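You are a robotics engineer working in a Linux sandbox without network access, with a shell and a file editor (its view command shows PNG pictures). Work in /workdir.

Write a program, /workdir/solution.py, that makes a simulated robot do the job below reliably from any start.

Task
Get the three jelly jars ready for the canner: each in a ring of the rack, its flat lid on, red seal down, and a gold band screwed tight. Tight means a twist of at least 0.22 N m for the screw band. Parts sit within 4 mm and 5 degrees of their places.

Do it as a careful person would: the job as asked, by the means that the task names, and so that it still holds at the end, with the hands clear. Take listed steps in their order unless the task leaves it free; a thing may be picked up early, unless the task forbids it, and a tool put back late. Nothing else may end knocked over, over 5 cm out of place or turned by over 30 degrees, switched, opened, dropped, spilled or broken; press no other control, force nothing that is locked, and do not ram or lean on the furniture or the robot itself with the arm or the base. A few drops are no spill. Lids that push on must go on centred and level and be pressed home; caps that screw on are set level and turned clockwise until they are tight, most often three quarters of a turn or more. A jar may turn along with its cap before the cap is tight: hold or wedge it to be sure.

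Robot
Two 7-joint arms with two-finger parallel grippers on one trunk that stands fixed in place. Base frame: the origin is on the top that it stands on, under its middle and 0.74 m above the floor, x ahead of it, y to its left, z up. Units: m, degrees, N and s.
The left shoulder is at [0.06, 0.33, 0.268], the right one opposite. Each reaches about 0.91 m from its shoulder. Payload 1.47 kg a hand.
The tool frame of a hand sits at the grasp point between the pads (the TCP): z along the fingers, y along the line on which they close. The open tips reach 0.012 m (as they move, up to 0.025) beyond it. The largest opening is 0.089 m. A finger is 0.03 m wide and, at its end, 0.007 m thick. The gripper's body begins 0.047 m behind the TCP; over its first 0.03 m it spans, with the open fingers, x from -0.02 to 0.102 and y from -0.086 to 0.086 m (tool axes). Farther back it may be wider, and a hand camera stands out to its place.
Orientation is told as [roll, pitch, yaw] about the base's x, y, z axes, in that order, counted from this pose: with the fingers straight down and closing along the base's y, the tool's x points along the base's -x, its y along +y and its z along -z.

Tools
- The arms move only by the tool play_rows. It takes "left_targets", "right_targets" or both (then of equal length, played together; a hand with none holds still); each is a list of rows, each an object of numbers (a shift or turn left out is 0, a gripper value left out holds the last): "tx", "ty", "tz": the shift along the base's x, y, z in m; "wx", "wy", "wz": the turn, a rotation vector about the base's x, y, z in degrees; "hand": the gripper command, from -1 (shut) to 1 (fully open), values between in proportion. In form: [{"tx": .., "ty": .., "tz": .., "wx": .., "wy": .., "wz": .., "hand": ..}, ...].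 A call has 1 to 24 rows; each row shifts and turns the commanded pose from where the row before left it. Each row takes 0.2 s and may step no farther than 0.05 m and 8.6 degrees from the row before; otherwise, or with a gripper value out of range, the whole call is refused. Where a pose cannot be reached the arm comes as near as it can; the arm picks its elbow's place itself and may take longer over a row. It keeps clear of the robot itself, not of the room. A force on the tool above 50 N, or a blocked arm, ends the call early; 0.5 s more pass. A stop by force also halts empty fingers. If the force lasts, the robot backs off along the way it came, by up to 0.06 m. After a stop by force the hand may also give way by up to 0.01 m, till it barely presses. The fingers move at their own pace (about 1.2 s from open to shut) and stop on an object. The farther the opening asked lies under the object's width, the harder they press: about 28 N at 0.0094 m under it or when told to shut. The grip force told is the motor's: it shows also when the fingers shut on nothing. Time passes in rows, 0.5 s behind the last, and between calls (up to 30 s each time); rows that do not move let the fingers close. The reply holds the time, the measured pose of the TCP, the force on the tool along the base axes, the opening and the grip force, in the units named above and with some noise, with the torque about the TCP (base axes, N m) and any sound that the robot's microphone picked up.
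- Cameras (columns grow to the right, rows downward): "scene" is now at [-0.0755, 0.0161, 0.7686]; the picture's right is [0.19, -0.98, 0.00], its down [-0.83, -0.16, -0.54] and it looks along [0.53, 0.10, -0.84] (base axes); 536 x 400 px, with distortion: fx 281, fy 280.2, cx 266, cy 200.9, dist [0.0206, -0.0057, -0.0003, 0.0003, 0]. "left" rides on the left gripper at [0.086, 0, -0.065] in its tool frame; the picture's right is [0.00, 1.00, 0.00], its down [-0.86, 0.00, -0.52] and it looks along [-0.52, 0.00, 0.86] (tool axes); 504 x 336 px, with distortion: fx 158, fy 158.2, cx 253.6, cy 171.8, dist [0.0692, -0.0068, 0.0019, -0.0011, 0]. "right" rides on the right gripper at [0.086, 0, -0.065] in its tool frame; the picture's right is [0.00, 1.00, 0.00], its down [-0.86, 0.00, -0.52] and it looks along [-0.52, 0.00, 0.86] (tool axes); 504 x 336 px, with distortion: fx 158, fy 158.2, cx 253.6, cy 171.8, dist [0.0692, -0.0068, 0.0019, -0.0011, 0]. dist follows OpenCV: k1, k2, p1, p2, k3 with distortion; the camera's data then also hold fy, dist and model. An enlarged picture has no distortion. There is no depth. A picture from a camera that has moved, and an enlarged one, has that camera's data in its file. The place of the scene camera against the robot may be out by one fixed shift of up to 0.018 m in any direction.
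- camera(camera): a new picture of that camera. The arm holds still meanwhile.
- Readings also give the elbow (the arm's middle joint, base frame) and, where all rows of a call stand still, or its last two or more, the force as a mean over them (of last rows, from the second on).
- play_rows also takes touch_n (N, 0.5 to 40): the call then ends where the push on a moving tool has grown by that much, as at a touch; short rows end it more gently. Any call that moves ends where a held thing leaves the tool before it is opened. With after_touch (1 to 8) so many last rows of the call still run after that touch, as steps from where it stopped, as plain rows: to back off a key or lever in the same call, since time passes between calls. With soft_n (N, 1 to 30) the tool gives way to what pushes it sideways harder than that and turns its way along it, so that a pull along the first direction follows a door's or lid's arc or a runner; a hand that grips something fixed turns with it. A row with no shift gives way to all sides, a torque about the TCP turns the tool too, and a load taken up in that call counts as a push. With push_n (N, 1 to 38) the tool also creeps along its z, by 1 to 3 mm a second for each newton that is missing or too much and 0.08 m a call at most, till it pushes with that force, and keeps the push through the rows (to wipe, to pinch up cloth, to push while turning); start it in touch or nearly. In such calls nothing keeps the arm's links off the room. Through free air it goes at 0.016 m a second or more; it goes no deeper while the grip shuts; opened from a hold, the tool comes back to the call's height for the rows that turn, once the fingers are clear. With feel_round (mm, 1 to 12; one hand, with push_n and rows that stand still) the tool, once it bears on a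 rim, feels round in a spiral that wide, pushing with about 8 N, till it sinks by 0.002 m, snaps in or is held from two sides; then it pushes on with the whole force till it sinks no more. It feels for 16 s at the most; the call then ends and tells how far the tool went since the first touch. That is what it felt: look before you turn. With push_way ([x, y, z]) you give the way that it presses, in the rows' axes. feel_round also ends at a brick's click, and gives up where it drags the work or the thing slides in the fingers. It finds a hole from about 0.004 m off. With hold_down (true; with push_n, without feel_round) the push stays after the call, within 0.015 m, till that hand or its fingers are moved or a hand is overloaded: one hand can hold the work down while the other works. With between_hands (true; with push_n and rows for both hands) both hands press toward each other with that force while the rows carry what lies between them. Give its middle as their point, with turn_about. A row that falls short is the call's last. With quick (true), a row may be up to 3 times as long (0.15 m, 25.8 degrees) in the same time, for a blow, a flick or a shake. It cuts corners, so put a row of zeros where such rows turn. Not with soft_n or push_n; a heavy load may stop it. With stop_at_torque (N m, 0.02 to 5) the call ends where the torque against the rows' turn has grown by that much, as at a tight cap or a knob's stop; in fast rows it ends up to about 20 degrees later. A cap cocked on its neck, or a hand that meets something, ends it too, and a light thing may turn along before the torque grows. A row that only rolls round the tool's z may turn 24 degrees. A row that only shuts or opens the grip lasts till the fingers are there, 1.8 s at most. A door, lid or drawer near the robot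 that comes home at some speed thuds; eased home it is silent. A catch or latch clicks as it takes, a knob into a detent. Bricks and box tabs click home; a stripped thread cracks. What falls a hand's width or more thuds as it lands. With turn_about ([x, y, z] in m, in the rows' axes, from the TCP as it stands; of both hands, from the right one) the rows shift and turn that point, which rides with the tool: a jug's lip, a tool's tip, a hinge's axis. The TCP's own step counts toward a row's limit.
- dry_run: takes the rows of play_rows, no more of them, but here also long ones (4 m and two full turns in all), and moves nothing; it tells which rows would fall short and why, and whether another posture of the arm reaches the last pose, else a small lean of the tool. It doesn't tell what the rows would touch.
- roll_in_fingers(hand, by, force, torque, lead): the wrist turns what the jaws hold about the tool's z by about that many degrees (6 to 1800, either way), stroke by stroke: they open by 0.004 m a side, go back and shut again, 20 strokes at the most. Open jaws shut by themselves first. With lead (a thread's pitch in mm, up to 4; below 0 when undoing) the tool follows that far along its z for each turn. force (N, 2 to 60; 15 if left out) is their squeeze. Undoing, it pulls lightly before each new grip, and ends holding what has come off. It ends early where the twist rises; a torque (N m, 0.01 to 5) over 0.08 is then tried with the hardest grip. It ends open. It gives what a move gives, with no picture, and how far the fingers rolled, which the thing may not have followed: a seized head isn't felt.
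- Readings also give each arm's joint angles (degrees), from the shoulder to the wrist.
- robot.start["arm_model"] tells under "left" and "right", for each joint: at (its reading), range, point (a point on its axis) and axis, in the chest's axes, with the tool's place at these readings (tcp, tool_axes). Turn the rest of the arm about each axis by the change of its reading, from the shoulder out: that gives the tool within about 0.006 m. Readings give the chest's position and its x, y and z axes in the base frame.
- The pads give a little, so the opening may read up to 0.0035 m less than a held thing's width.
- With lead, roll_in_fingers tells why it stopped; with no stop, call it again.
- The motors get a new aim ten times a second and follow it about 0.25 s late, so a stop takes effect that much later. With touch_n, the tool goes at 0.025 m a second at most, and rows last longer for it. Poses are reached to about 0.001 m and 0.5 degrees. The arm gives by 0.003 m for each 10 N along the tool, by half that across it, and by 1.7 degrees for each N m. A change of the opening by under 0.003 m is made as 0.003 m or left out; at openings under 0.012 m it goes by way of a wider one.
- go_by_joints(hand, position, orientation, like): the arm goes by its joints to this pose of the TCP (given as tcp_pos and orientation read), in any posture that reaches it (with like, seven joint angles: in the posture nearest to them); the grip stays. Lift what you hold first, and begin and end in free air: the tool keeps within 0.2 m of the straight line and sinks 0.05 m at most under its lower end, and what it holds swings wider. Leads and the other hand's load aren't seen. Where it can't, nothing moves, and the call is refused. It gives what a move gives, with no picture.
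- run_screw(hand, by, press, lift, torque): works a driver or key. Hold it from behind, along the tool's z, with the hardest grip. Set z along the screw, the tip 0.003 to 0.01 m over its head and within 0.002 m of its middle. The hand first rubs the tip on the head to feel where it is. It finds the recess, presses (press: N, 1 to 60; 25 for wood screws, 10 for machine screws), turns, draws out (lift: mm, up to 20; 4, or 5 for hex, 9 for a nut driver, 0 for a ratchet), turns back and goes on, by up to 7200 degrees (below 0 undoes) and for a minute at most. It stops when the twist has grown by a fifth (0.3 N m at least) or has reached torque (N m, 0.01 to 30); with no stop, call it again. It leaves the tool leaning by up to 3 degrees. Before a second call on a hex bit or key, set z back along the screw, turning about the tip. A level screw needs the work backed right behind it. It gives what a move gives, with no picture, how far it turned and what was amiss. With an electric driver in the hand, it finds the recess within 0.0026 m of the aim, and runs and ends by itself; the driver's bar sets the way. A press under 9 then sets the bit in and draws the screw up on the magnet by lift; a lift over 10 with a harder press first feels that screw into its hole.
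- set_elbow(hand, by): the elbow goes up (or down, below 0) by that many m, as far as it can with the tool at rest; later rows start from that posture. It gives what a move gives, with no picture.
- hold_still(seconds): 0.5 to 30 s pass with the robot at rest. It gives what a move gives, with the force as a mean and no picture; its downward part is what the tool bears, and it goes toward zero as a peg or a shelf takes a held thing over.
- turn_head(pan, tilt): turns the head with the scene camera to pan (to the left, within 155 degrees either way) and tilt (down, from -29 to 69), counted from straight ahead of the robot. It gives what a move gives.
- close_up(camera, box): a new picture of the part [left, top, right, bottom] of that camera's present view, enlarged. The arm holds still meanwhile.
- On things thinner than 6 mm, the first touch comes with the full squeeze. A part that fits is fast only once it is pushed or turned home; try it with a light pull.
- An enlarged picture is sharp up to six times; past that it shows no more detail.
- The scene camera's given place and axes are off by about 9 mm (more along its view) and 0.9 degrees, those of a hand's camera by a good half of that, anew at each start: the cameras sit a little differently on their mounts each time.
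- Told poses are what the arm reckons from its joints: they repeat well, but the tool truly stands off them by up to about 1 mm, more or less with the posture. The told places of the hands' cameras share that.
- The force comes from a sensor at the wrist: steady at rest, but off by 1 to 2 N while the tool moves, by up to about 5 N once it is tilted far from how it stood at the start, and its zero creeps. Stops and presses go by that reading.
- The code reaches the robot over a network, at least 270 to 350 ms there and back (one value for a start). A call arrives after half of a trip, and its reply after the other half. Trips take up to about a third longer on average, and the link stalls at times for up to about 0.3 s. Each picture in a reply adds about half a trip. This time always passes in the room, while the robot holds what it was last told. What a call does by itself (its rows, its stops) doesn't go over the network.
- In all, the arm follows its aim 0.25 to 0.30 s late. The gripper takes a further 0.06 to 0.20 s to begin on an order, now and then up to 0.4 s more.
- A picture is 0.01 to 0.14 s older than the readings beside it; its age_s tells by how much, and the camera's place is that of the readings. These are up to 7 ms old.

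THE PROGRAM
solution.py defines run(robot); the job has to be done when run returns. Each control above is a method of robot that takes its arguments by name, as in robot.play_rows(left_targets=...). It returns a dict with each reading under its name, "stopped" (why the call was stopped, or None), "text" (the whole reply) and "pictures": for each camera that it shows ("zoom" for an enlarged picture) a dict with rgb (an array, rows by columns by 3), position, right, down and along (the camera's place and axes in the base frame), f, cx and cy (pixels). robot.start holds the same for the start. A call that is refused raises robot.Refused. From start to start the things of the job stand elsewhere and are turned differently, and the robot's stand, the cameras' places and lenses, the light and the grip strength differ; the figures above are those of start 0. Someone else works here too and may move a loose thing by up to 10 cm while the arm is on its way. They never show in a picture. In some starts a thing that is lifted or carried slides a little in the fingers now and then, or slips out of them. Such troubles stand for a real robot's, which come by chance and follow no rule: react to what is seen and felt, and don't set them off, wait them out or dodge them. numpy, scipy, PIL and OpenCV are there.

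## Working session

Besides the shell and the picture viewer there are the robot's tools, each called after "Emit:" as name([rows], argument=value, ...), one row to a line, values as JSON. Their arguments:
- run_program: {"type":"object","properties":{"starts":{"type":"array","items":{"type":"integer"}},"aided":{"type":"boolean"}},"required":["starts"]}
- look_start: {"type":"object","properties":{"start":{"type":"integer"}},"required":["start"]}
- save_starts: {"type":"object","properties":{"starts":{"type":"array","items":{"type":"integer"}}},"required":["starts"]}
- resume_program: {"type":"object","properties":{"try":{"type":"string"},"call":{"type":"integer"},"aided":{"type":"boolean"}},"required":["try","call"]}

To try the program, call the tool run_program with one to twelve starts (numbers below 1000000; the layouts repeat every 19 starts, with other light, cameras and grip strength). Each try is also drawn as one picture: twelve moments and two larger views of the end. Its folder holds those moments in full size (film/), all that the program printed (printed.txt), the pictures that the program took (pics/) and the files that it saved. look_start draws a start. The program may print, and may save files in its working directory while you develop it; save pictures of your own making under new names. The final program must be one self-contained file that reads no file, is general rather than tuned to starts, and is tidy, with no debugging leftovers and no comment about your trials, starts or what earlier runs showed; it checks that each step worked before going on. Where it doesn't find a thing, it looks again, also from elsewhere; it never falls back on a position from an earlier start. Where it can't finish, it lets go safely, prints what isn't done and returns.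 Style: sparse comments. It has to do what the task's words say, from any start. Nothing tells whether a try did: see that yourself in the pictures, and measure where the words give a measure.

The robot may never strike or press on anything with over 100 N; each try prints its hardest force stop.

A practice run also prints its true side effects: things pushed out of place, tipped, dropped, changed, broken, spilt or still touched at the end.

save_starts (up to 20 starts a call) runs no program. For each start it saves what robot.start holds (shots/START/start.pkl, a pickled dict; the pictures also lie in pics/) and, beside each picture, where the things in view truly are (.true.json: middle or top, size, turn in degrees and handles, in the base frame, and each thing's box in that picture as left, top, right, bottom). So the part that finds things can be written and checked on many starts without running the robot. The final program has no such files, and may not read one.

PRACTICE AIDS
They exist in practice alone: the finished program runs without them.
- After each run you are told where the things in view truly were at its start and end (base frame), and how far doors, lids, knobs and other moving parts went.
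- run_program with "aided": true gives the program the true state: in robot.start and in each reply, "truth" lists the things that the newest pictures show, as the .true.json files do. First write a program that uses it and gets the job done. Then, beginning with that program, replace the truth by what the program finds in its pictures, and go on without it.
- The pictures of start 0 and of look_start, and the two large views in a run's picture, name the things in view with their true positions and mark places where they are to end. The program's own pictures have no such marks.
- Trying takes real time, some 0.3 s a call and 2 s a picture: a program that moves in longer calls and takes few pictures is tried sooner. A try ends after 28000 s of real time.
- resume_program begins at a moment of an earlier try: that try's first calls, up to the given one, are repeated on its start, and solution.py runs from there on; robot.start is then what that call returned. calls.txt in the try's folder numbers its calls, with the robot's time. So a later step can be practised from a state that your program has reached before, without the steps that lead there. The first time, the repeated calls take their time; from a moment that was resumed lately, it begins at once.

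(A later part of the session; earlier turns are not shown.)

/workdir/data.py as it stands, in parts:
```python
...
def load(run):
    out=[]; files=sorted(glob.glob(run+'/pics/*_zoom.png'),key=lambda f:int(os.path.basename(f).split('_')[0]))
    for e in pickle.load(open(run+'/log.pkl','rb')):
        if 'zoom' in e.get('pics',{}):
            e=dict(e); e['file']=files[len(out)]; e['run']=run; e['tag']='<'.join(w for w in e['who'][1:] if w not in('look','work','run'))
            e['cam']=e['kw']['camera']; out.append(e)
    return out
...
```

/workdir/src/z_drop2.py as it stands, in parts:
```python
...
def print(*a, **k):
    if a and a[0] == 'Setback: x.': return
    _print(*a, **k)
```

Emit:
run_program(starts=[50,51,52,53,54,55,56,57,58,59,60,61], aided=true)

```text
start 50: the program ran to its end; ended at 868 s after 444 calls; force stops 0; side effects: none; picture: runs/042_start50/film.png
truly, at the start (base frame, m): jelly jar middle [0.36, -0.135, 0.052], turned 78.0 degrees; flat lid middle [0.485, 0.175, 0.03], turned 90.0 degrees; jelly jar middle [0.294, -0.248, 0.052], turned 158.0 degrees; flat lid middle [0.485, 0.243, 0.03], turned 90.0 degrees; jelly jar middle [0.527, -0.248, 0.052], turned -25.0 degrees; flat lid middle [0.485, 0.311, 0.03], turned 90.0 degrees; screw band middle [0.574, 0.033, 0.02], turned 119.0 degrees; screw band middle [0.383, 0.389, 0.008], turned -83.0 degrees; screw band middle [0.385, 0.311, 0.02], turned 90.0 degrees; canning rack middle [0.4, 0.025, 0.03], turned 90.0 degrees; parts board middle [0.43, 0.025, 0.014], turned 90.0 degrees; leaflet middle [0.162, 0.036, 0.133], turned 90.0 degrees
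truly, at the end (base frame, m): jelly jar middle [0.427, 0.068, 0.06], turned 9.0 degrees; flat lid middle [0.428, -0.023, 0.1], turned 32.0 degrees; jelly jar middle [0.35, 0.023, 0.06], turned 91.0 degrees; flat lid middle [0.35, 0.023, 0.1], turned 92.0 degrees; jelly jar middle [0.429, -0.023, 0.06], turned -14.0 degrees; flat lid middle [0.428, 0.068, 0.1], turned -39.0 degrees; screw band middle [0.429, -0.023, 0.096], turned -70.0 degrees; screw band middle [0.427, 0.068, 0.096], turned 92.0 degrees; screw band middle [0.35, 0.023, 0.096], turned -16.0 degrees; canning rack middle [0.402, 0.024, 0.03], turned 90.0 degrees
All three jars are in the rack with their lids on and their bands tight.

start 51: the program ran to its end; ended at 904 s after 457 calls; force stops 0; side effects: none; picture: runs/042_start51/film.png
truly, at the start (base frame, m): jelly jar middle [0.348, -0.285, 0.052], turned -39.0 degrees; flat lid middle [0.485, 0.175, 0.03], turned 90.0 degrees; jelly jar middle [0.449, -0.12, 0.052], turned -144.0 degrees; flat lid middle [0.485, 0.243, 0.03], turned 90.0 degrees; jelly jar middle [0.498, -0.23, 0.052], turned 131.0 degrees; flat lid middle [0.485, 0.311, 0.03], turned 90.0 degrees; screw band middle [0.573, 0.32, 0.02], turned 164.0 degrees; screw band middle [0.4, 0.264, 0.02], turned -45.0 degrees; screw band middle [0.295, 0.286, 0.02], turned -108.0 degrees; leaflet middle [0.17, 0.025, 0.133], turned 90.0 degrees; canning rack middle [0.4, 0.025, 0.03], turned 90.0 degrees; parts board middle [0.43, 0.025, 0.014], turned 90.0 degrees
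truly, at the end (base frame, m): jelly jar middle [0.426, -0.023, 0.06], turned 170.0 degrees; flat lid middle [0.426, -0.024, 0.1], turned 34.0 degrees; jelly jar middle [0.426, 0.068, 0.06], turned 158.0 degrees; flat lid middle [0.346, 0.024, 0.1], turned 115.0 degrees; jelly jar middle [0.347, 0.024, 0.06], turned 60.0 degrees; flat lid middle [0.426, 0.068, 0.1], turned 27.0 degrees; screw band middle [0.426, 0.068, 0.096], turned 86.0 degrees; screw band middle [0.426, -0.023, 0.096], turned 136.0 degrees; screw band middle [0.347, 0.024, 0.096], turned 89.0 degrees; canning rack middle [0.4, 0.024, 0.03], turned 90.0 degrees
Setback: a jar is no longer where it was seen.
All three jars are in the rack with their lids on and their bands tight.

start 52: the program ran to its end; ended at 881 s after 443 calls; force stops 0; side effects: none; picture: runs/042_start52/film.png
truly, at the start (base frame, m): jelly jar middle [0.319, -0.144, 0.052], turned 95.0 degrees; flat lid middle [0.485, 0.175, 0.03], turned 90.0 degrees; jelly jar middle [0.369, -0.283, 0.052], turned -2.0 degrees; flat lid middle [0.485, 0.243, 0.03], turned 90.0 degrees; jelly jar middle [0.533, -0.227, 0.052], turned -170.0 degrees; flat lid middle [0.485, 0.311, 0.03], turned 90.0 degrees; screw band middle [0.55, 0.058, 0.02], turned 58.0 degrees; screw band middle [0.293, 0.304, 0.02], turned -60.0 degrees; screw band middle [0.364, 0.401, 0.008], turned -143.0 degrees; canning rack middle [0.4, 0.025, 0.03], turned 90.0 degrees; parts board middle [0.43, 0.025, 0.014], turned 90.0 degrees; leaflet middle [0.162, -0.02, 0.133], turned 89.0 degrees
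truly, at the end (base frame, m): jelly jar middle [0.429, 0.071, 0.06], turned 27.0 degrees; flat lid middle [0.43, -0.021, 0.1], turned 34.0 degrees; jelly jar middle [0.35, 0.025, 0.06], turned -71.0 degrees; flat lid middle [0.35, 0.025, 0.1], turned 93.0 degrees; jelly jar middle [0.429, -0.02, 0.06], turned 41.0 degrees; flat lid middle [0.429, 0.071, 0.1], turned -38.0 degrees; screw band middle [0.429, -0.02, 0.096], turned -138.0 degrees; screw band middle [0.35, 0.025, 0.096], turned 138.0 degrees; screw band middle [0.429, 0.071, 0.096], turned 32.0 degrees; canning rack middle [0.401, 0.025, 0.03], turned 90.0 degrees
All three jars are in the rack with their lids on and their bands tight.

start 53: the program ran to its end; ended at 1020 s after 523 calls; force stops 0; side effects: none; picture: runs/042_start53/film.png
truly, at the start (base frame, m): jelly jar middle [0.335, -0.265, 0.052], turned -70.0 degrees; flat lid middle [0.485, 0.175, 0.03], turned 90.0 degrees; jelly jar middle [0.494, -0.261, 0.052], turned 153.0 degrees; flat lid middle [0.485, 0.243, 0.03], turned 90.0 degrees; jelly jar middle [0.384, -0.158, 0.052], turned -24.0 degrees; flat lid middle [0.485, 0.311, 0.03], turned 90.0 degrees; screw band middle [0.411, 0.182, 0.02], turned 12.0 degrees; screw band middle [0.296, 0.29, 0.02], turned 7.0 degrees; screw band middle [0.378, 0.399, 0.008], turned -84.0 degrees; leaflet middle [0.17, 0.025, 0.133], turned 90.0 degrees; canning rack middle [0.4, 0.025, 0.03], turned 90.0 degrees; parts board middle [0.43, 0.025, 0.014], turned 90.0 degrees
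truly, at the end (base frame, m): jelly jar middle [0.351, 0.026, 0.06], turned -138.0 degrees; flat lid middle [0.431, -0.02, 0.1], turned 21.0 degrees; jelly jar middle [0.431, -0.02, 0.06], turned 3.0 degrees; flat lid middle [0.352, 0.025, 0.1], turned 94.0 degrees; jelly jar middle [0.431, 0.071, 0.06], turned -92.0 degrees; flat lid middle [0.431, 0.071, 0.1], turned -38.0 degrees; screw band middle [0.431, -0.02, 0.096], turned -160.0 degrees; screw band middle [0.351, 0.026, 0.096], turned -153.0 degrees; screw band middle [0.431, 0.071, 0.096], turned 112.0 degrees; canning rack middle [0.403, 0.026, 0.03], turned 90.0 degrees
Setback: a band is not in its place.
Setback: a band is no longer where it was seen.
All three jars are in the rack with their lids on and their bands tight.

start 54: the program ran to its end; ended at 1385 s after 668 calls; force stops 0; side effects: jelly jar broken; picture: runs/042_start54/film.png
truly, at the start (base frame, m): jelly jar middle [0.432, -0.249, 0.052], turned -25.0 degrees; flat lid middle [0.485, 0.175, 0.03], turned 90.0 degrees; jelly jar middle [0.284, -0.267, 0.052], turned 148.0 degrees; flat lid middle [0.485, 0.243, 0.03], turned 90.0 degrees; jelly jar middle [0.476, -0.137, 0.052], turned -157.0 degrees; flat lid middle [0.485, 0.311, 0.03], turned 90.0 degrees; screw band middle [0.579, 0.095, 0.02], turned -125.0 degrees; screw band middle [0.342, 0.301, 0.02], turned 63.0 degrees; screw band middle [0.451, 0.407, 0.008], turned -35.0 degrees; canning rack middle [0.4, 0.025, 0.03], turned 90.0 degrees; parts board middle [0.43, 0.025, 0.014], turned 90.0 degrees; leaflet middle [0.165, 0.014, 0.133], turned 90.0 degrees
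truly, at the end (base frame, m): jelly jar middle [0.429, 0.07, 0.06], turned -93.0 degrees; flat lid middle [0.349, 0.024, 0.1], turned -18.0 degrees; jelly jar middle [0.349, 0.024, 0.06], turned 79.0 degrees; flat lid middle [0.428, 0.07, 0.1], turned -18.0 degrees; jelly jar middle [-11.465, 2.287, -60.745], turned -144.0 degrees; flat lid middle [0.485, 0.311, 0.03], turned 90.0 degrees; screw band middle [0.349, 0.024, 0.096], turned 78.0 degrees; screw band middle [0.429, 0.07, 0.096], turned -79.0 degrees; screw band middle [0.451, 0.407, 0.008], turned -35.0 degrees; canning rack middle [0.401, 0.024, 0.03], turned 90.0 degrees
Setback: the right arm was stopped: stopped in row 15 (right hand): the held thing left the tool; the commanded pose is now the measured one.
Setback: no loose jar can be found.
Setback: no loose jar can be found.
Setback: no loose jar can be found.
Setback: no loose jar can be found.
Setback: no loose jar can be found.
Setback: no loose jar can be found.
Setback: no loose jar can be found.
Setback: no loose jar can be found.
Setback: no loose jar can be found.
Not done: ring 1 still needs: jar, lid, band.

start 55: the program ran to its end; ended at 908 s after 454 calls; force stops 0; side effects: none; picture: runs/042_start55/film.png
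truly, at the start (base frame, m): jelly jar middle [0.402, -0.165, 0.052], turned 166.0 degrees; flat lid middle [0.485, 0.175, 0.03], turned 90.0 degrees; jelly jar middle [0.355, -0.261, 0.052], turned 137.0 degrees; flat lid middle [0.485, 0.243, 0.03], turned 90.0 degrees; jelly jar middle [0.515, -0.191, 0.052], turned -62.0 degrees; flat lid middle [0.485, 0.311, 0.03], turned 90.0 degrees; screw band middle [0.549, 0.064, 0.02], turned 44.0 degrees; screw band middle [0.397, 0.271, 0.02], turned 57.0 degrees; screw band middle [0.386, 0.367, 0.016], turned -149.0 degrees; leaflet middle [0.164, 0.033, 0.133], turned 91.0 degrees; canning rack middle [0.4, 0.025, 0.03], turned 90.0 degrees; parts board middle [0.43, 0.025, 0.014], turned 90.0 degrees
truly, at the end (base frame, m): jelly jar middle [0.427, 0.069, 0.06], turned 96.0 degrees; flat lid middle [0.427, -0.023, 0.1], turned 30.0 degrees; jelly jar middle [0.426, -0.023, 0.06], turned -12.0 degrees; flat lid middle [0.348, 0.024, 0.1], turned 119.0 degrees; jelly jar middle [0.348, 0.024, 0.06], turned -131.0 degrees; flat lid middle [0.427, 0.068, 0.1], turned -35.0 degrees; screw band middle [0.426, -0.023, 0.096], turned -154.0 degrees; screw band middle [0.348, 0.024, 0.096], turned -71.0 degrees; screw band middle [0.427, 0.069, 0.096], turned 135.0 degrees; canning rack middle [0.401, 0.024, 0.03], turned 90.0 degrees
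All three jars are in the rack with their lids on and their bands tight.

start 56: the program ran to its end; ended at 908 s after 440 calls; force stops 0; side effects: none; picture: runs/042_start56/film.png
truly, at the start (base frame, m): jelly jar middle [0.36, -0.135, 0.052], turned 78.0 degrees; flat lid middle [0.485, 0.175, 0.03], turned 90.0 degrees; jelly jar middle [0.337, -0.243, 0.052], turned -60.0 degrees; flat lid middle [0.485, 0.243, 0.03], turned 90.0 degrees; jelly jar middle [0.496, -0.232, 0.052], turned 2.0 degrees; flat lid middle [0.485, 0.311, 0.03], turned 90.0 degrees; screw band middle [0.556, 0.184, 0.02], turned 5.0 degrees; screw band middle [0.504, 0.393, 0.008], turned -59.0 degrees; screw band middle [0.286, 0.288, 0.02], turned 87.0 degrees; canning rack middle [0.4, 0.025, 0.03], turned 90.0 degrees; parts board middle [0.43, 0.025, 0.014], turned 90.0 degrees; leaflet middle [0.17, 0.025, 0.133], turned 90.0 degrees
truly, at the end (base frame, m): jelly jar middle [0.428, 0.07, 0.06], turned 9.0 degrees; flat lid middle [0.428, -0.02, 0.1], turned -85.0 degrees; jelly jar middle [0.348, 0.025, 0.06], turned -129.0 degrees; flat lid middle [0.348, 0.025, 0.1], turned 95.0 degrees; jelly jar middle [0.428, -0.021, 0.06], turned -146.0 degrees; flat lid middle [0.428, 0.07, 0.1], turned -19.0 degrees; screw band middle [0.428, -0.021, 0.096], turned 177.0 degrees; screw band middle [0.428, 0.07, 0.096], turned 114.0 degrees; screw band middle [0.348, 0.025, 0.096], turned -76.0 degrees; canning rack middle [0.401, 0.025, 0.03], turned 90.0 degrees
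All three jars are in the rack with their lids on and their bands tight.

start 57: the program ran to its end; ended at 882 s after 444 calls; force stops 0; side effects: none; picture: runs/042_start57/film.png
truly, at the start (base frame, m): jelly jar middle [0.537, -0.018, 0.052], turned -171.0 degrees; flat lid middle [0.485, 0.175, 0.03], turned 90.0 degrees; jelly jar middle [0.343, -0.17, 0.052], turned -164.0 degrees; flat lid middle [0.485, 0.243, 0.03], turned 90.0 degrees; jelly jar middle [0.497, -0.231, 0.052], turned 101.0 degrees; flat lid middle [0.485, 0.311, 0.03], turned 90.0 degrees; screw band middle [0.549, 0.097, 0.02], turned -7.0 degrees; screw band middle [0.385, 0.243, 0.02], turned 90.0 degrees; screw band middle [0.319, 0.348, 0.02], turned -133.0 degrees; leaflet middle [0.16, 0.028, 0.133], turned 90.0 degrees; canning rack middle [0.4, 0.025, 0.03], turned 90.0 degrees; parts board middle [0.43, 0.025, 0.014], turned 90.0 degrees
truly, at the end (base frame, m): jelly jar middle [0.426, 0.07, 0.06], turned 121.0 degrees; flat lid middle [0.426, -0.021, 0.1], turned 32.0 degrees; jelly jar middle [0.347, 0.025, 0.06], turned 128.0 degrees; flat lid middle [0.348, 0.024, 0.1], turned 95.0 degrees; jelly jar middle [0.426, -0.022, 0.06], turned 110.0 degrees; flat lid middle [0.425, 0.07, 0.1], turned -37.0 degrees; screw band middle [0.426, -0.022, 0.096], turned 157.0 degrees; screw band middle [0.347, 0.025, 0.096], turned -47.0 degrees; screw band middle [0.426, 0.07, 0.096], turned 151.0 degrees; canning rack middle [0.4, 0.025, 0.03], turned 90.0 degrees
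All three jars are in the rack with their lids on and their bands tight.

start 58: the program ran to its end; ended at 909 s after 451 calls; force stops 0; side effects: none; picture: runs/042_start58/film.png
truly, at the start (base frame, m): jelly jar middle [0.381, -0.118, 0.052], turned -10.0 degrees; flat lid middle [0.485, 0.175, 0.03], turned 90.0 degrees; jelly jar middle [0.318, -0.257, 0.052], turned 169.0 degrees; flat lid middle [0.485, 0.243, 0.03], turned 90.0 degrees; jelly jar middle [0.5, -0.2, 0.052], turned -78.0 degrees; flat lid middle [0.485, 0.311, 0.03], turned 90.0 degrees; screw band middle [0.57, 0.056, 0.02], turned -176.0 degrees; screw band middle [0.353, 0.233, 0.02], turned -73.0 degrees; screw band middle [0.475, 0.392, 0.008], turned 106.0 degrees; canning rack middle [0.4, 0.025, 0.03], turned 90.0 degrees; parts board middle [0.43, 0.025, 0.014], turned 90.0 degrees; leaflet middle [0.17, 0.025, 0.133], turned 90.0 degrees
truly, at the end (base frame, m): jelly jar middle [0.427, 0.07, 0.06], turned -80.0 degrees; flat lid middle [0.425, -0.022, 0.1], turned 27.0 degrees; jelly jar middle [0.426, -0.022, 0.06], turned 18.0 degrees; flat lid middle [0.349, 0.025, 0.1], turned 92.0 degrees; jelly jar middle [0.348, 0.025, 0.06], turned -147.0 degrees; flat lid middle [0.427, 0.07, 0.1], turned -39.0 degrees; screw band middle [0.426, -0.022, 0.096], turned 1.0 degrees; screw band middle [0.348, 0.025, 0.096], turned 150.0 degrees; screw band middle [0.427, 0.07, 0.096], turned -78.0 degrees; canning rack middle [0.401, 0.025, 0.03], turned 90.0 degrees
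All three jars are in the rack with their lids on and their bands tight.

start 59: the program ran to its end; ended at 957 s after 490 calls; force stops 0; side effects: none; picture: runs/042_start59/film.png
truly, at the start (base frame, m): jelly jar middle [0.398, -0.183, 0.052], turned 170.0 degrees; flat lid middle [0.485, 0.175, 0.03], turned 90.0 degrees; jelly jar middle [0.511, -0.129, 0.052], turned 91.0 degrees; flat lid middle [0.485, 0.243, 0.03], turned 90.0 degrees; jelly jar middle [0.453, -0.294, 0.052], turned -129.0 degrees; flat lid middle [0.485, 0.311, 0.03], turned 90.0 degrees; screw band middle [0.542, 0.025, 0.02], turned 166.0 degrees; screw band middle [0.405, 0.279, 0.02], turned -145.0 degrees; screw band middle [0.405, 0.377, 0.014], turned 46.0 degrees; canning rack middle [0.4, 0.025, 0.03], turned 90.0 degrees; leaflet middle [0.163, 0.037, 0.133], turned 91.0 degrees; parts board middle [0.43, 0.025, 0.014], turned 90.0 degrees
truly, at the end (base frame, m): jelly jar middle [0.346, 0.023, 0.06], turned 110.0 degrees; flat lid middle [0.426, -0.023, 0.1], turned 34.0 degrees; jelly jar middle [0.427, 0.068, 0.06], turned 39.0 degrees; flat lid middle [0.346, 0.023, 0.1], turned 97.0 degrees; jelly jar middle [0.426, -0.023, 0.06], turned -117.0 degrees; flat lid middle [0.426, 0.068, 0.1], turned 36.0 degrees; screw band middle [0.426, -0.023, 0.096], turned -32.0 degrees; screw band middle [0.346, 0.023, 0.096], turned 158.0 degrees; screw band middle [0.427, 0.068, 0.096], turned 169.0 degrees; canning rack middle [0.401, 0.023, 0.03], turned 90.0 degrees
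All three jars are in the rack with their lids on and their bands tight.

start 60: the program ran to its end; ended at 945 s after 469 calls; force stops 0; side effects: none; picture: runs/042_start60/film.png
truly, at the start (base frame, m): jelly jar middle [0.36, -0.135, 0.052], turned 78.0 degrees; flat lid middle [0.485, 0.175, 0.03], turned 90.0 degrees; jelly jar middle [0.291, -0.252, 0.052], turned 115.0 degrees; flat lid middle [0.485, 0.243, 0.03], turned 90.0 degrees; jelly jar middle [0.455, -0.231, 0.052], turned -51.0 degrees; flat lid middle [0.485, 0.311, 0.03], turned 90.0 degrees; screw band middle [0.585, 0.038, 0.018], turned 111.0 degrees; screw band middle [0.385, 0.243, 0.02], turned 90.0 degrees; screw band middle [0.396, 0.373, 0.015], turned 27.0 degrees; canning rack middle [0.4, 0.025, 0.03], turned 90.0 degrees; parts board middle [0.43, 0.025, 0.014], turned 90.0 degrees; leaflet middle [0.159, 0.039, 0.133], turned 89.0 degrees
truly, at the end (base frame, m): jelly jar middle [0.427, 0.071, 0.06], turned 9.0 degrees; flat lid middle [0.429, -0.021, 0.1], turned 35.0 degrees; jelly jar middle [0.429, -0.021, 0.06], turned -27.0 degrees; flat lid middle [0.35, 0.025, 0.1], turned 91.0 degrees; jelly jar middle [0.35, 0.025, 0.06], turned -122.0 degrees; flat lid middle [0.428, 0.071, 0.1], turned -39.0 degrees; screw band middle [0.429, -0.021, 0.096], turned -93.0 degrees; screw band middle [0.35, 0.025, 0.096], turned -48.0 degrees; screw band middle [0.427, 0.071, 0.096], turned -56.0 degrees; canning rack middle [0.401, 0.025, 0.03], turned 90.0 degrees
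All three jars are in the rack with their lids on and their bands tight.

start 61: the program ran to its end; ended at 940 s after 459 calls; force stops 0; side effects: none; picture: runs/042_start61/film.png
truly, at the start (base frame, m): jelly jar middle [0.47, -0.255, 0.052], turned 9.0 degrees; flat lid middle [0.485, 0.175, 0.03], turned 90.0 degrees; jelly jar middle [0.38, -0.111, 0.052], turned -5.0 degrees; flat lid middle [0.485, 0.243, 0.03], turned 90.0 degrees; jelly jar middle [0.532, -0.121, 0.052], turned -108.0 degrees; flat lid middle [0.485, 0.311, 0.03], turned 90.0 degrees; screw band middle [0.569, 0.039, 0.02], turned -77.0 degrees; screw band middle [0.341, 0.267, 0.02], turned 46.0 degrees; screw band middle [0.342, 0.383, 0.014], turned 35.0 degrees; leaflet middle [0.162, 0.034, 0.133], turned 90.0 degrees; canning rack middle [0.4, 0.025, 0.03], turned 90.0 degrees; parts board middle [0.43, 0.025, 0.014], turned 90.0 degrees
truly, at the end (base frame, m): jelly jar middle [0.431, -0.021, 0.06], turned 21.0 degrees; flat lid middle [0.431, -0.021, 0.1], turned 29.0 degrees; jelly jar middle [0.43, 0.07, 0.06], turned -74.0 degrees; flat lid middle [0.352, 0.024, 0.1], turned 95.0 degrees; jelly jar middle [0.351, 0.024, 0.06], turned -177.0 degrees; flat lid middle [0.431, 0.07, 0.1], turned -43.0 degrees; screw band middle [0.431, -0.021, 0.096], turned 97.0 degrees; screw band middle [0.351, 0.024, 0.096], turned -91.0 degrees; screw band middle [0.43, 0.07, 0.096], turned -46.0 degrees; canning rack middle [0.403, 0.024, 0.03], turned 90.0 degrees
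All three jars are in the rack with their lids on and their bands tight.
```

```bash
cd /workdir; n=$(grep -n "left the tool" runs/042_start54/trace.txt | head -1 | cut -d: -f1); sed -n "$((n-26)),$((n+14))p" runs/042_start54/trace.txt | cut -c1-250
```

```text
   # rescue -> None
   # next_pair jar -> [seat1 <jar [477.0, -138.0, 12.0] lean[0.0, 0.0] m0.95>]
28 go_by_joints swing<inspect<check<serve  t51.5 r [0.3913, 0.0092, 0.1896] [0.1, -0.2, -119.8] F[-0.5, 0.0, 0.1] T[-0.01, -0.06, 0.0] w0.0888 g0.0 q[60, 3, -14, 120, 1, 57, -15]  
29 close_up look<inspect<check<serve 
   # fits []
   # inspect right seat1 -> None
   # check right seat1 -> None
   # pose_for right -> <pose [477.0, -138.0, 68.0] yaw-150 lean[0.0, 0.0]>
30 go_by_joints swing<fetch<serve<step  t54.4 r [0.4761, -0.1363, 0.1901] [0.0, 0.0, -150.0] F[0.1, 0.3, 0.1] T[-0.03, 0.02, 0.0] w0.0888 g0.2 q[48, 0, -23, 123, 0, 57, -5]  
        jar [0.476, -0.137, 0.052] y-157.0 t0
31 play_rows move<reach<hover<fetch {'touch_n': 8} t57.7 r [0.4778, -0.1393, 0.1596] [0.0, 0.1, -150.0] F[-0.2, 0.2, 0.0] T[-0.03, -0.03, -0.01] w0.08 g0.0 q[47, 3, -23, 126, 1, 52, -6]  
        jar [0.476, -0.137, 0.052] y-157.0 t0
32 close_up look<fetch<serve<step 
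   # fits [<jar [475.7, -138.3, 11.5] lean[-0.0, -0.0] m0.95>]
   # pose_for right -> <pose [475.7, -138.3, 67.5] yaw-150 lean[0.0, 0.0]>
33 play_rows move<reach<hover<fetch {'touch_n': 8} t60.8 r [0.4762, -0.1388, 0.132] [0.0, 0.0, -150.0] F[-0.2, 0.0, 0.3] T[0.0, -0.04, 0.0] w0.08 g0.1 q[47, 6, -22, 128, 3, 47, -8]  
        jar [0.476, -0.137, 0.052] y-157.0 t0
34 close_up look<fetch<serve<step 
   # fits [<jar [476.0, -138.2, 11.9] lean[-0.0, -0.0] m0.95>]
   # pose_for right -> <pose [476.0, -138.2, 67.9] yaw-150 lean[0.0, 0.0]>
35 play_rows move<fetch<serve<step {'touch_n': 4} t65.3 r [0.476, -0.1381, 0.0676] [0.0, 0.0, -150.0] F[-0.1, 0.0, 0.2] T[0.0, -0.03, 0.0] w0.08 g0.1 q[45, 13, -20, 131, 8, 37, -11]  
        jar [0.476, -0.137, 0.052] y-157.0 t0
36 play_rows grip<take<fetch<serve {} t67.8 r [0.476, -0.1377, 0.0679] [0.0, 0.1, -149.9] F[0.3, 0.4, 0.2] T[-0.02, -0.09, 0.02] w0.0576 g27.1 q[45, 13, -20, 131, 8, 37, -11]  
        jar [0.476, -0.137, 0.052] y-158.0 t0
   # fetch right -> <jar [476.0, -138.2, 11.9] lean[-0.0, -0.0] m0.95>
   # pose_for right -> <pose [427.2, 70.1, 76.0] yaw-150 lean[0.0, 0.0]>
37 play_rows move<reach<travel<carry {} t71.7 r [0.4287, 0.0615, 0.1223] [0.0, -0.4, -150.0] F[-0.1, -0.1, -0.3] T[0.01, -0.01, -0.01] w0.0208 g1.3 q[56, 20, -10, 109, 5, 51, 13] stopped in row 15 (right hand): the held thing left the tool; the comma
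   # deliver TROUBLE the right arm was stopped: stopped in row 15 (right hand): the held thing left the tool; the commanded pose is now the measured one
   # serve TROUBLE the right arm was stopped: stopped in row 15 (right hand): the held thing left the tool; the commanded pose is now the measured one
38 play_rows move<back_off<recover {} t73.4 r [0.4286, 0.0614, 0.1599] [0.0, -0.3, -150.0] F[0.0, 0.0, 0.0] T[0.01, 0.0, 0.0] w0.0 g22.7 q[56, 17, -10, 107, 4, 57, 14]  ['heard: crash']
39 play_rows grip<back_off<recover {} t75.5 r [0.4288, 0.0615, 0.16] [0.0, -0.3, -150.0] F[0.0, 0.0, 0.0] T[0.0, -0.01, 0.0] w0.0744 g0.0 q[56, 17, -10, 107, 4, 57, 14]  
   # recover -> None
   # STEP at call 39 [(None, False), (None, False), (None, False)]
40 play_rows move<reach<swing<park {} t77.1 r [0.4292, 0.0623, 0.1904] [0.0, -0.3, -150.0] F[-0.2, -0.1, 0.1] T[0.01, -0.04, -0.01] w0.0744 g0.0 q[56, 15, -10, 104, 3, 61, 14]  
41 go_by_joints swing<park<views_from_head<survey  t79.9 r [0.3796, -0.4001, 0.26] [0.0, 0.0, -89.8] F[-0.2, 0.0, 0.5] T[0.01, -0.04, -0.01] w0.0744 g0.0 q[43, -43, -43, 137, -28, 78, -75]  
   # park -> None
42 close_up scene<views_from_head<survey<step 
43 close_up scene<views_from_head<survey<step 
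44 close_up scene<views_from_head<survey<step 
   # note_loose -> [<jar [433.0, -250.0, 12.0] lean[0.0, 0.0] m0.96> <jar [284.5, -267.0, 12.0] lean[0.0, 0.0] m0.95> <lid [486.0, 174.5, 28.0] lean[0.0, 0.0] m0.99> <lid [486.0, 242.5, 28.0] lean[0.0, 0.0] m0.99> <lid [486.0, 310.0, 28.0] lean[0.0, 
   # park -> None
```

```bash
cd /workdir; cat cs.sh; grep -n "TROUBLE" runs/042_start53/trace.txt | cut -c1-200; n=$(grep -n "TROUBLE" runs/042_start53/trace.txt | head -1 | cut -d: -f1); head -$n runs/042_start53/trace.txt | grep -E "^[0-9]+ " | tail -1 | cut -c1-40
```

```text
#!/bin/bash
# cs.sh run fromcall tocall [grep pattern] : compact trace
a=$(grep -n "^$2 " $1/trace.txt | head -1 | cut -d: -f1); b=$(grep -n "^$3 " $1/trace.txt | head -1 | cut -d: -f1); b=${b:-99999}
sed -n "$a,${b}p" $1/trace.txt | grep "${4:-.}" | grep -v "# park\|fits \[\]\|# sits\|# check\|note_loose\|close_up" | sed 's/ q\[[^]]*\]//; s/play_rows //; s/<serve[^ ]* / /; s/, /,/g; s/ T\[[^]]*\]//; s/stopped in row/STOP/; s/the force on.*/force/; s/; the comm.*//' | cut -c1-${5:-165} | uniq
619:   # serve TROUBLE a band is not in its place
862:   # fetch TROUBLE a band is no longer where it was seen
863:   # serve TROUBLE a band is no longer where it was seen
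265 close_up look<inspect<check<serve 
```

```bash
cd /workdir; ls runs/042_start54 runs/042_start54/film; python3 - <<'P'
import pickle
L=pickle.load(open('runs/042_start54/log.pkl','rb'))
for e in L[35:44]:
    print(e['n'],e['state']['clock'],[(t['centre'],t['tilt']) for t in e['truth'] if t['name']=='jelly jar'])
P
./cs.sh runs/042_start53 228 266 | cut -c1-200
```

```text
runs/042_start54:
calls.txt
film
film.png
log.pkl
pics
printed.txt
solution.py
states.pkl
trace.txt

runs/042_start54/film:
00_0s.png
01_38s.png
02_89s.png
03_134s.png
04_217s.png
05_310s.png
06_486s.png
07_674s.png
08_836s.png
09_978s.png
10_1204s.png
11_1385s.png
36 67.8 [([0.432, -0.249, 0.052], 0), ([0.284, -0.267, 0.052], 0), ([0.476, -0.137, 0.052], 0)]
37 71.7 [([0.432, -0.249, 0.052], 0), ([0.284, -0.267, 0.052], 0), ([0.645, 0.022, 0.026], 98)]
38 73.4 [([0.432, -0.249, 0.052], 0), ([0.284, -0.267, 0.052], 0), ([-11.465, 2.287, -60.745], 97)]
39 75.5 [([0.432, -0.249, 0.052], 0), ([0.284, -0.267, 0.052], 0), ([-11.465, 2.287, -60.745], 97)]
40 77.1 [([0.432, -0.249, 0.052], 0), ([0.284, -0.267, 0.052], 0), ([-11.465, 2.287, -60.745], 97)]
41 79.9 [([0.432, -0.249, 0.052], 0), ([0.284, -0.267, 0.052], 0), ([-11.465, 2.287, -60.745], 97)]
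42 79.9 [([0.432, -0.249, 0.052], 0), ([0.284, -0.267, 0.052], 0), ([-11.465, 2.287, -60.745], 97)]
43 79.9 [([0.432, -0.249, 0.052], 0), ([0.284, -0.267, 0.052], 0), ([-11.465, 2.287, -60.745], 97)]
44 79.9 [([0.432, -0.249, 0.052], 0), ([0.284, -0.267, 0.052], 0), ([-11.465, 2.287, -60.745], 97)]
228 go_by_joints swing<run_down  t414.3 l [0.428,-0.0192,0.165] [0.0,-0.1,-75.1] F[0.0,0.4,0.1] w0.0717 g0.0  
        lid [0.428,-0.019,0.1] y90.0 t0 | jar [0.428,-0.02,0.06] y72.0 t0 | band [0.428,-0.02,0.101] y2.0 t0
229 move<reach<run_down {} t415.7 l [0.4279,-0.0188,0.1502] [0.0,-0.1,-75.1] F[0.0,0.4,0.2] w0.0717 g0.1  
        lid [0.428,-0.019,0.1] y90.0 t0 | jar [0.428,-0.02,0.06] y72.0 t0 | band [0.428,-0.02,0.101] y2.0 t0
   # fits [<band [428.8,-19.4,92.3] lean[-0.2,-0.0] m0.79>]
231 move<run_down {'touch_n': 4} t419.1 l [0.4288,-0.019,0.1153] [0.1,0.3,-74.6] F[0.2,0.4,0.1] w0.0717 g0.1  
        lid [0.428,-0.019,0.1] y90.0 t0 | jar [0.428,-0.02,0.06] y72.0 t0 | band [0.428,-0.02,0.101] y2.0 t0
232 grip<run_down {} t421.3 l [0.4288,-0.0195,0.1157] [-0.1,0.4,-74.7] F[-2.3,0.4,1.0] w0.0575 g27.1  
        lid [0.429,-0.019,0.1] y91.0 t0 | jar [0.429,-0.02,0.06] y72.0 t0 | band [0.429,-0.02,0.101] y2.0 t0
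233 move<run_down {'push_n': 7} t422.7 l [0.4288,-0.0195,0.1156] [0.2,-0.3,-88.2] F[-3.5,1.2,6.8] w0.0575 g27.1  
        lid [0.429,-0.019,0.1] y90.0 t0 | jar [0.429,-0.02,0.06] y72.0 t0 | band [0.429,-0.02,0.101] y-11.0 t0
234 move<run_down {'push_n': 7} t424.8 l [0.4287,-0.0198,0.1146] [0.3,0.1,-139.9] F[-1.5,0.5,6.3] w0.0575 g27.3  
        lid [0.429,-0.019,0.1] y90.0 t0 | jar [0.429,-0.02,0.06] y72.0 t0 | band [0.429,-0.02,0.1] y-63.0 t0
235 move<run_down {'push_n': 7} t427.1 l [0.4288,-0.02,0.114] [0.0,0.6,155.0] F[0.0,-0.4,6.9] w0.0575 g26.6  
        lid [0.429,-0.02,0.1] y89.0 t0 | jar [0.429,-0.02,0.06] y71.0 t0 | band [0.429,-0.02,0.1] y-128.0 t0
236 move<run_down {'push_n': 7} t429.4 l [0.4284,-0.02,0.1134] [-0.1,0.0,90.0] F[-0.9,-0.2,7.2] w0.0575 g27.3  
        lid [0.429,-0.02,0.1] y88.0 t0 | jar [0.429,-0.02,0.06] y70.0 t0 | band [0.428,-0.02,0.099] y167.0 t0
237 move<run_down {'push_n': 7} t431.6 l [0.4283,-0.0202,0.1127] [-0.2,-0.5,25.0] F[0.2,0.2,6.4] w0.0575 g26.8  
        lid [0.429,-0.02,0.1] y85.0 t0 | jar [0.429,-0.02,0.06] y67.0 t0 | band [0.429,-0.02,0.098] y102.0 t0
238 grip<let_go<run_down {} t433.5 l [0.4285,-0.02,0.1126] [-0.1,-0.4,25.0] F[0.0,0.4,0.1] w0.0717 g0.1  
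        lid [0.429,-0.019,0.1] y85.0 t0 | jar [0.429,-0.02,0.06] y67.0 t0 | band [0.429,-0.02,0.098] y102.0 t0
239 move<reach<let_go<run_down {} t435.2 l [0.4264,-0.0187,0.1558] [-0.3,-0.4,25.0] F[0.1,0.2,0.2] w0.0717 g0.0  
        lid [0.429,-0.019,0.1] y85.0 t0 | jar [0.429,-0.02,0.06] y67.0 t0 | band [0.429,-0.02,0.098] y102.0 t0
240 move<reach<swing<run_down {} t436.6 l [0.4264,-0.0187,0.1652] [-0.3,-0.5,25.0] F[0.0,0.2,-0.1] w0.0717 g0.0  
        lid [0.429,-0.019,0.1] y85.0 t0 | jar [0.429,-0.02,0.06] y67.0 t0 | band [0.429,-0.02,0.098] y102.0 t0
241 go_by_joints swing<run_down  t442.6 l [0.4289,-0.0197,0.1647] [-0.1,-0.1,-74.9] F[-0.2,0.0,0.1] w0.0717 g0.1  
        lid [0.429,-0.019,0.1] y85.0 t0 | jar [0.429,-0.02,0.06] y67.0 t0 | band [0.429,-0.02,0.098] y102.0 t0
242 move<reach<run_down {} t444.1 l [0.4284,-0.0193,0.1504] [-0.1,-0.1,-74.9] F[0.1,0.1,0.2] w0.0717 g0.1  
        lid [0.429,-0.019,0.1] y85.0 t0 | jar [0.429,-0.02,0.06] y67.0 t0 | band [0.429,-0.02,0.098] y102.0 t0
   # fits [<band [429.8,-19.4,89.9] lean[-0.1,-0.0] m0.79>]
244 move<run_down {'touch_n': 4} t447.5 l [0.4304,-0.0193,0.113] [-0.1,0.0,-74.9] F[0.0,0.2,0.3] w0.0717 g0.1  
        lid [0.429,-0.019,0.1] y85.0 t0 | jar [0.429,-0.02,0.06] y67.0 t0 | band [0.429,-0.02,0.098] y102.0 t0
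245 grip<run_down {} t449.6 l [0.4293,-0.02,0.1133] [0.0,0.2,-75.3] F[-2.2,-0.3,1.0] w0.0585 g27.2  
        lid [0.43,-0.019,0.1] y85.0 t1 | jar [0.429,-0.02,0.06] y68.0 t1 | band [0.429,-0.02,0.099] y103.0 t1
246 move<run_down {'push_n': 7} t451.1 l [0.4291,-0.0205,0.1129] [0.3,0.1,-87.6] F[-5.0,1.7,7.7] w0.0585 g28.0  
        lid [0.43,-0.02,0.1] y83.0 t0 | jar [0.429,-0.02,0.06] y66.0 t0 | band [0.429,-0.02,0.098] y90.0 t0
247 move<run_down {'push_n': 7} t453.2 l [0.4292,-0.0205,0.1123] [0.4,-0.1,-140.4] F[-2.5,1.4,7.7] w0.0585 g27.5  
        lid [0.43,-0.02,0.1] y82.0 t0 | jar [0.429,-0.02,0.06] y65.0 t0 | band [0.429,-0.021,0.098] y38.0 t0
248 move<run_down {'push_n': 7} t455.4 l [0.429,-0.0201,0.1113] [0.0,0.4,155.2] F[-1.7,-0.4,7.3] w0.0585 g27.3  
        lid [0.43,-0.02,0.1] y81.0 t0 | jar [0.429,-0.02,0.06] y64.0 t0 | band [0.429,-0.02,0.097] y-27.0 t0
249 move<run_down {'push_n': 7} t457.7 l [0.4291,-0.0199,0.1103] [-0.3,-0.2,89.9] F[-2.2,0.9,8.3] w0.0585 g27.2  
        lid [0.43,-0.02,0.1] y80.0 t0 | jar [0.429,-0.02,0.06] y63.0 t0 | band [0.429,-0.02,0.096] y-92.0 t0
250 move<run_down {'push_n': 7} t460.0 l [0.4282,-0.0189,0.1104] [-0.4,-0.2,25.4] F[-0.3,0.5,6.4] w0.0585 g27.1  
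        lid [0.429,-0.02,0.1] y22.0 t0 | jar [0.428,-0.019,0.06] y5.0 t0 | band [0.428,-0.019,0.096] y-157.0 t0
251 grip<let_go<run_down {} t461.9 l [0.4283,-0.0187,0.1103] [-0.4,-0.2,25.5] F[0.1,0.4,0.2] w0.0724 g0.1  
        lid [0.429,-0.019,0.1] y22.0 t0 | jar [0.428,-0.019,0.06] y5.0 t0 | band [0.428,-0.019,0.096] y-157.0 t0
252 move<reach<let_go<run_down {} t463.6 l [0.4266,-0.0187,0.1555] [-0.4,-0.2,24.9] F[0.2,0.0,0.1] w0.0724 g0.0  
        lid [0.429,-0.019,0.1] y22.0 t0 | jar [0.428,-0.019,0.06] y5.0 t0 | band [0.428,-0.019,0.096] y-157.0 t0
253 move<reach<swing<run_down {} t465.1 l [0.4264,-0.0181,0.1647] [-0.4,-0.2,25.0] F[-0.1,0.5,0.1] w0.0724 g0.0  
        lid [0.429,-0.019,0.1] y22.0 t0 | jar [0.428,-0.019,0.06] y5.0 t0 | band [0.428,-0.019,0.096] y-157.0 t0
254 go_by_joints swing<run_down  t471.1 l [0.4302,-0.0192,0.1647] [-0.1,0.2,-75.0] F[0.2,0.2,0.3] w0.0724 g0.1  
        lid [0.429,-0.019,0.1] y22.0 t0 | jar [0.428,-0.019,0.06] y5.0 t0 | band [0.428,-0.019,0.096] y-157.0 t0
255 move<reach<run_down {} t472.5 l [0.4297,-0.0198,0.1499] [-0.1,-0.3,-75.0] F[0.0,0.4,0.1] w0.0724 g0.0  
        lid [0.429,-0.019,0.1] y22.0 t0 | jar [0.428,-0.019,0.06] y5.0 t0 | band [0.428,-0.019,0.096] y-157.0 t0
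   # fits [<band [429.5,-18.6,88.1] lean[-0.3,0.2] m0.83>]
   # run_down left seat2 -> None
   # serve band seat2 -> None
   # STEP at call 256 [('lid',False),('lid',False),('band',False)]
257 move<reach<swing<park {} t474.7 l [0.4297,-0.0199,0.1904] [-0.1,-0.3,-75.1] F[-0.1,0.4,-0.1] w0.0724 g0.0  
        lid [0.429,-0.019,0.1] y22.0 t0 | jar [0.428,-0.019,0.06] y5.0 t0 | band [0.428,-0.019,0.096] y-157.0 t0
258 go_by_joints swing<park<views_from_head<survey  t480.1 l [0.38,0.3999,0.2601] [-0.2,0.1,90.1] F[0.0,0.4,0.1] w0.0724 g0.1  
        band [0.378,0.399,0.008] y-84.0 t0
   # next_pair band -> [seat1 <band [296.0,290.0,12.0] lean[0.0,0.0] m0.93>]
262 go_by_joints swing<inspect<check  t486.7 l [0.2767,0.0257,0.1898] [0.0,0.0,-179.8] F[0.1,0.2,0.0] w0.0724 g0.0  
   # fits [<lid [350.1,26.8,98.0] lean[-0.1,0.1] m0.89>]
264 move<reach<inspect<check {} t488.9 l [0.3491,0.0264,0.1601] [0.0,0.0,-179.8] F[0.2,0.3,0.2] w0.0724 g0.0  
        jar [0.347,0.027,0.06] y-70.0 t0 | lid [0.349,0.026,0.101] y164.0 t3
   # fits [<lid [350.0,26.7,99.4] lean[0.3,-3.0] m0.69>]
   # inspect left seat1 -> <lid [350.0,26.7,99.4] lean[0.3,-3.0] m0.69>
   # serve TROUBLE a band is not in its place
   # recover -> None
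   # STEP at call 265 [('lid',False),('jar',False),('band',False)]
266 move<reach<swing<park {} t490.9 l [0.3484,0.0261,0.1898] [0.0,0.0,-179.8] F[0.2,0.3,0.1] w0.0724 g0.1  
```

View /workdir/runs/042_start54/film.png

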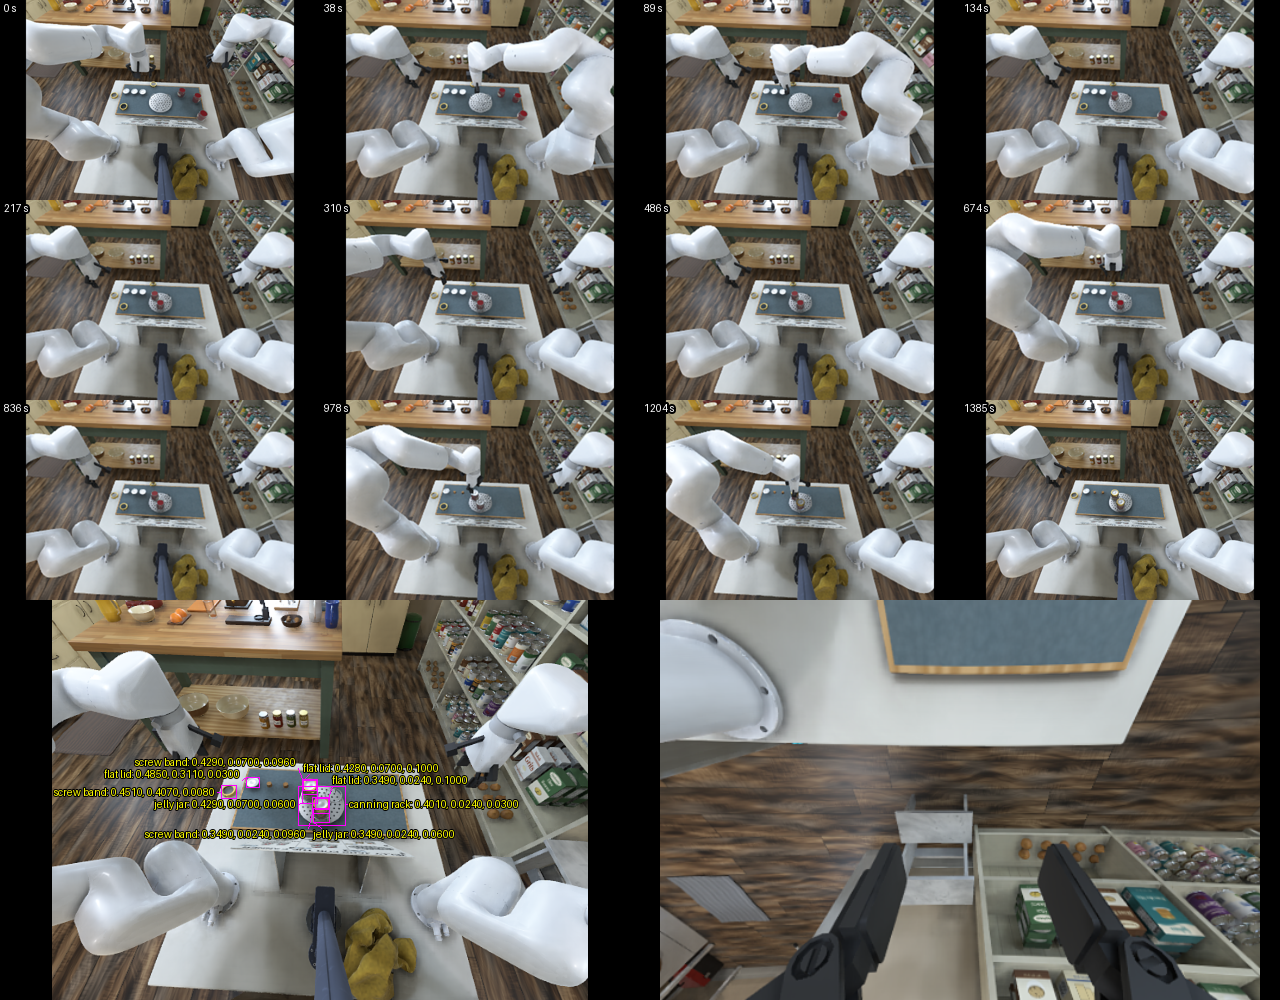

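```bash
cd /workdir; grep -n "deliver left lid\|STEP" runs/042_start53/trace.txt | head -12 | cut -c1-100; ./cs.sh runs/042_start53 138 160 | cut -c1-200
```

```text
1:   # STEP at call 0 [(None, False), (None, False), (None, False)]
92:   # STEP at call 48 [('jar', False), (None, False), (None, False)]
152:   # STEP at call 72 [('jar', False), ('jar', False), (None, False)]
212:   # STEP at call 96 [('jar', False), ('jar', False), ('jar', False)]
267:   # deliver left lid -> None
281:   # STEP at call 124 [('jar', False), ('jar', False), ('lid', False)]
337:   # deliver left lid -> None
382:   # deliver left lid -> None
396:   # STEP at call 170 [('jar', False), ('lid', False), ('lid', False)]
450:   # deliver left lid -> None
464:   # STEP at call 197 [('lid', False), ('lid', False), ('lid', False)]
597:   # STEP at call 256 [('lid', False), ('lid', False), ('band', False)]
138 move<reach<hover<fetch {'touch_n': 8} t254.0 l [0.4858,0.2433,0.0729] [0.3,-0.1,105.4] F[-0.2,0.2,0.1] w0.0626 g0.0  
        lid [0.485,0.243,0.03] y90.0 t0
   # fits [<lid [485.2,243.8,28.3] lean[-0.1,0.1] m0.86>]
   # pose_for left -> <pose [485.2,243.8,49.3] yaw105 lean[0.0,0.0]>
140 move<fetch {'touch_n': 4} t256.9 l [0.4849,0.2444,0.049] [-0.2,0.0,105.0] F[-0.2,0.4,0.3] w0.0626 g0.1  
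        lid [0.485,0.243,0.03] y90.0 t0
141 grip<take<fetch {} t259.1 l [0.485,0.2443,0.0493] [-0.3,0.0,105.0] F[-0.4,0.4,0.3] w0.052 g16.5  
        lid [0.485,0.243,0.03] y90.0 t0
   # fetch left -> <lid [485.2,243.8,28.3] lean[-0.1,0.1] m0.86>
   # pose_for left -> <pose [348.5,26.6,119.0] yaw175 lean[0.0,0.0]>
142 move<reach<travel<carry {} t264.3 l [0.3486,0.0273,0.1346] [0.4,0.3,174.7] F[-0.1,0.6,0.5] w0.0517 g16.0  
        jar [0.348,0.026,0.06] y-69.0 t0 | lid [0.351,0.027,0.115] y163.0 t1
143 move<reach<travel<carry {} t265.7 l [0.3488,0.0265,0.1356] [-0.3,0.2,175.2] F[-0.1,0.4,0.2] w0.0517 g15.8  
        jar [0.348,0.026,0.06] y-69.0 t0 | lid [0.351,0.026,0.116] y163.0 t1
   # in_hand left lid -> <lid [348.9,26.6,110.8] lean[0.3,-0.2] m0.57>
145 move<lower<deliver {'touch_n': 2} t268.4 l [0.3485,0.0262,0.1213] [-0.3,0.1,175.2] F[-0.3,0.4,0.1] w0.0517 g16.1 STOP 7 (left hand): force
        jar [0.348,0.026,0.06] y-69.0 t0 | lid [0.351,0.026,0.102] y163.0 t2
   # lower left -> -0.0015
146 grip<let_go<deliver {} t269.8 l [0.3485,0.0261,0.1214] [-0.3,0.1,175.2] F[-0.3,0.4,-0.1] w0.068 g0.1  
        jar [0.348,0.026,0.06] y-70.0 t0 | lid [0.35,0.026,0.101] y164.0 t3
147 move<reach<let_go<deliver {} t271.3 l [0.3485,0.0264,0.1602] [-0.3,0.2,175.2] F[-0.1,0.7,0.1] w0.068 g0.0  
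        jar [0.348,0.026,0.06] y-70.0 t0 | lid [0.35,0.026,0.101] y164.0 t3
   # deliver left lid -> None
148 move<reach<swing<inspect {} t272.8 l [0.348,0.0263,0.1895] [-0.3,0.1,175.2] F[0.1,0.3,0.0] w0.068 g0.0  
        jar [0.348,0.026,0.06] y-70.0 t0 | lid [0.35,0.026,0.101] y164.0 t3
149 go_by_joints swing<inspect<check  t274.2 l [0.2762,0.0255,0.1899] [0.1,0.0,-179.8] F[-0.2,0.5,0.3] w0.068 g0.2  
   # fits [<lid [351.2,26.8,98.3] lean[-0.1,0.2] m0.86>]
151 move<reach<inspect<check {} t276.4 l [0.3485,0.0271,0.1597] [0.1,-0.1,-179.8] F[-0.2,0.6,0.3] w0.068 g0.1  
        jar [0.348,0.026,0.06] y-70.0 t0 | lid [0.35,0.026,0.101] y164.0 t3
   # fits [<lid [351.3,26.7,98.2] lean[-0.4,0.5] m0.74>]
   # inspect left seat1 -> <lid [351.3,26.7,98.2] lean[-0.4,0.5] m0.74>
   # pose_for left -> <pose [351.3,26.7,119.2] yaw175 lean[0.0,0.0]>
153 move<reach<swing<fetch {} t278.4 l [0.3491,0.0268,0.1903] [0.1,-0.1,-179.8] F[-0.1,0.4,0.1] w0.068 g0.0  
        jar [0.348,0.026,0.06] y-70.0 t0 | lid [0.35,0.026,0.101] y164.0 t3
154 go_by_joints swing<fetch  t279.6 l [0.3512,0.027,0.1901] [0.1,-0.1,174.9] F[-0.1,0.5,0.3] w0.068 g0.1  
        jar [0.348,0.026,0.06] y-70.0 t0 | lid [0.35,0.026,0.101] y164.0 t3
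155 move<reach<hover<fetch {'touch_n': 8} t282.1 l [0.3516,0.0263,0.1599] [0.1,-0.1,175.0] F[0.0,0.6,0.2] w0.0619 g0.1  
        jar [0.348,0.026,0.06] y-70.0 t0 | lid [0.35,0.026,0.101] y164.0 t3
   # fits [<lid [350.7,26.7,98.6] lean[0.0,-2.4] m0.87>]
   # pose_for left -> <pose [350.6,26.7,119.6] yaw175 lean[0.0,0.0]>
157 move<reach<hover<fetch {'touch_n': 8} t284.6 l [0.3505,0.0268,0.1432] [-0.1,0.4,175.0] F[-0.3,0.6,0.0] w0.0619 g0.1  
        jar [0.348,0.026,0.06] y-70.0 t0 | lid [0.35,0.026,0.101] y164.0 t3
   # fits [<lid [350.7,26.5,98.6] lean[0.3,-2.5] m0.84>]
   # pose_for left -> <pose [350.7,26.5,119.6] yaw175 lean[0.0,0.0]>
159 move<fetch {'touch_n': 4} t287.4 l [0.3505,0.0267,0.1188] [-0.1,-0.2,175.0] F[0.2,0.3,0.1] w0.0619 g0.0  
        jar [0.348,0.026,0.06] y-70.0 t0 | lid [0.35,0.026,0.101] y164.0 t3
160 grip<take<fetch {} t289.4 l [0.3506,0.0264,0.119] [-0.1,-0.2,175.0] F[-0.1,-0.3,0.3] w0.0517 g16.7  
```

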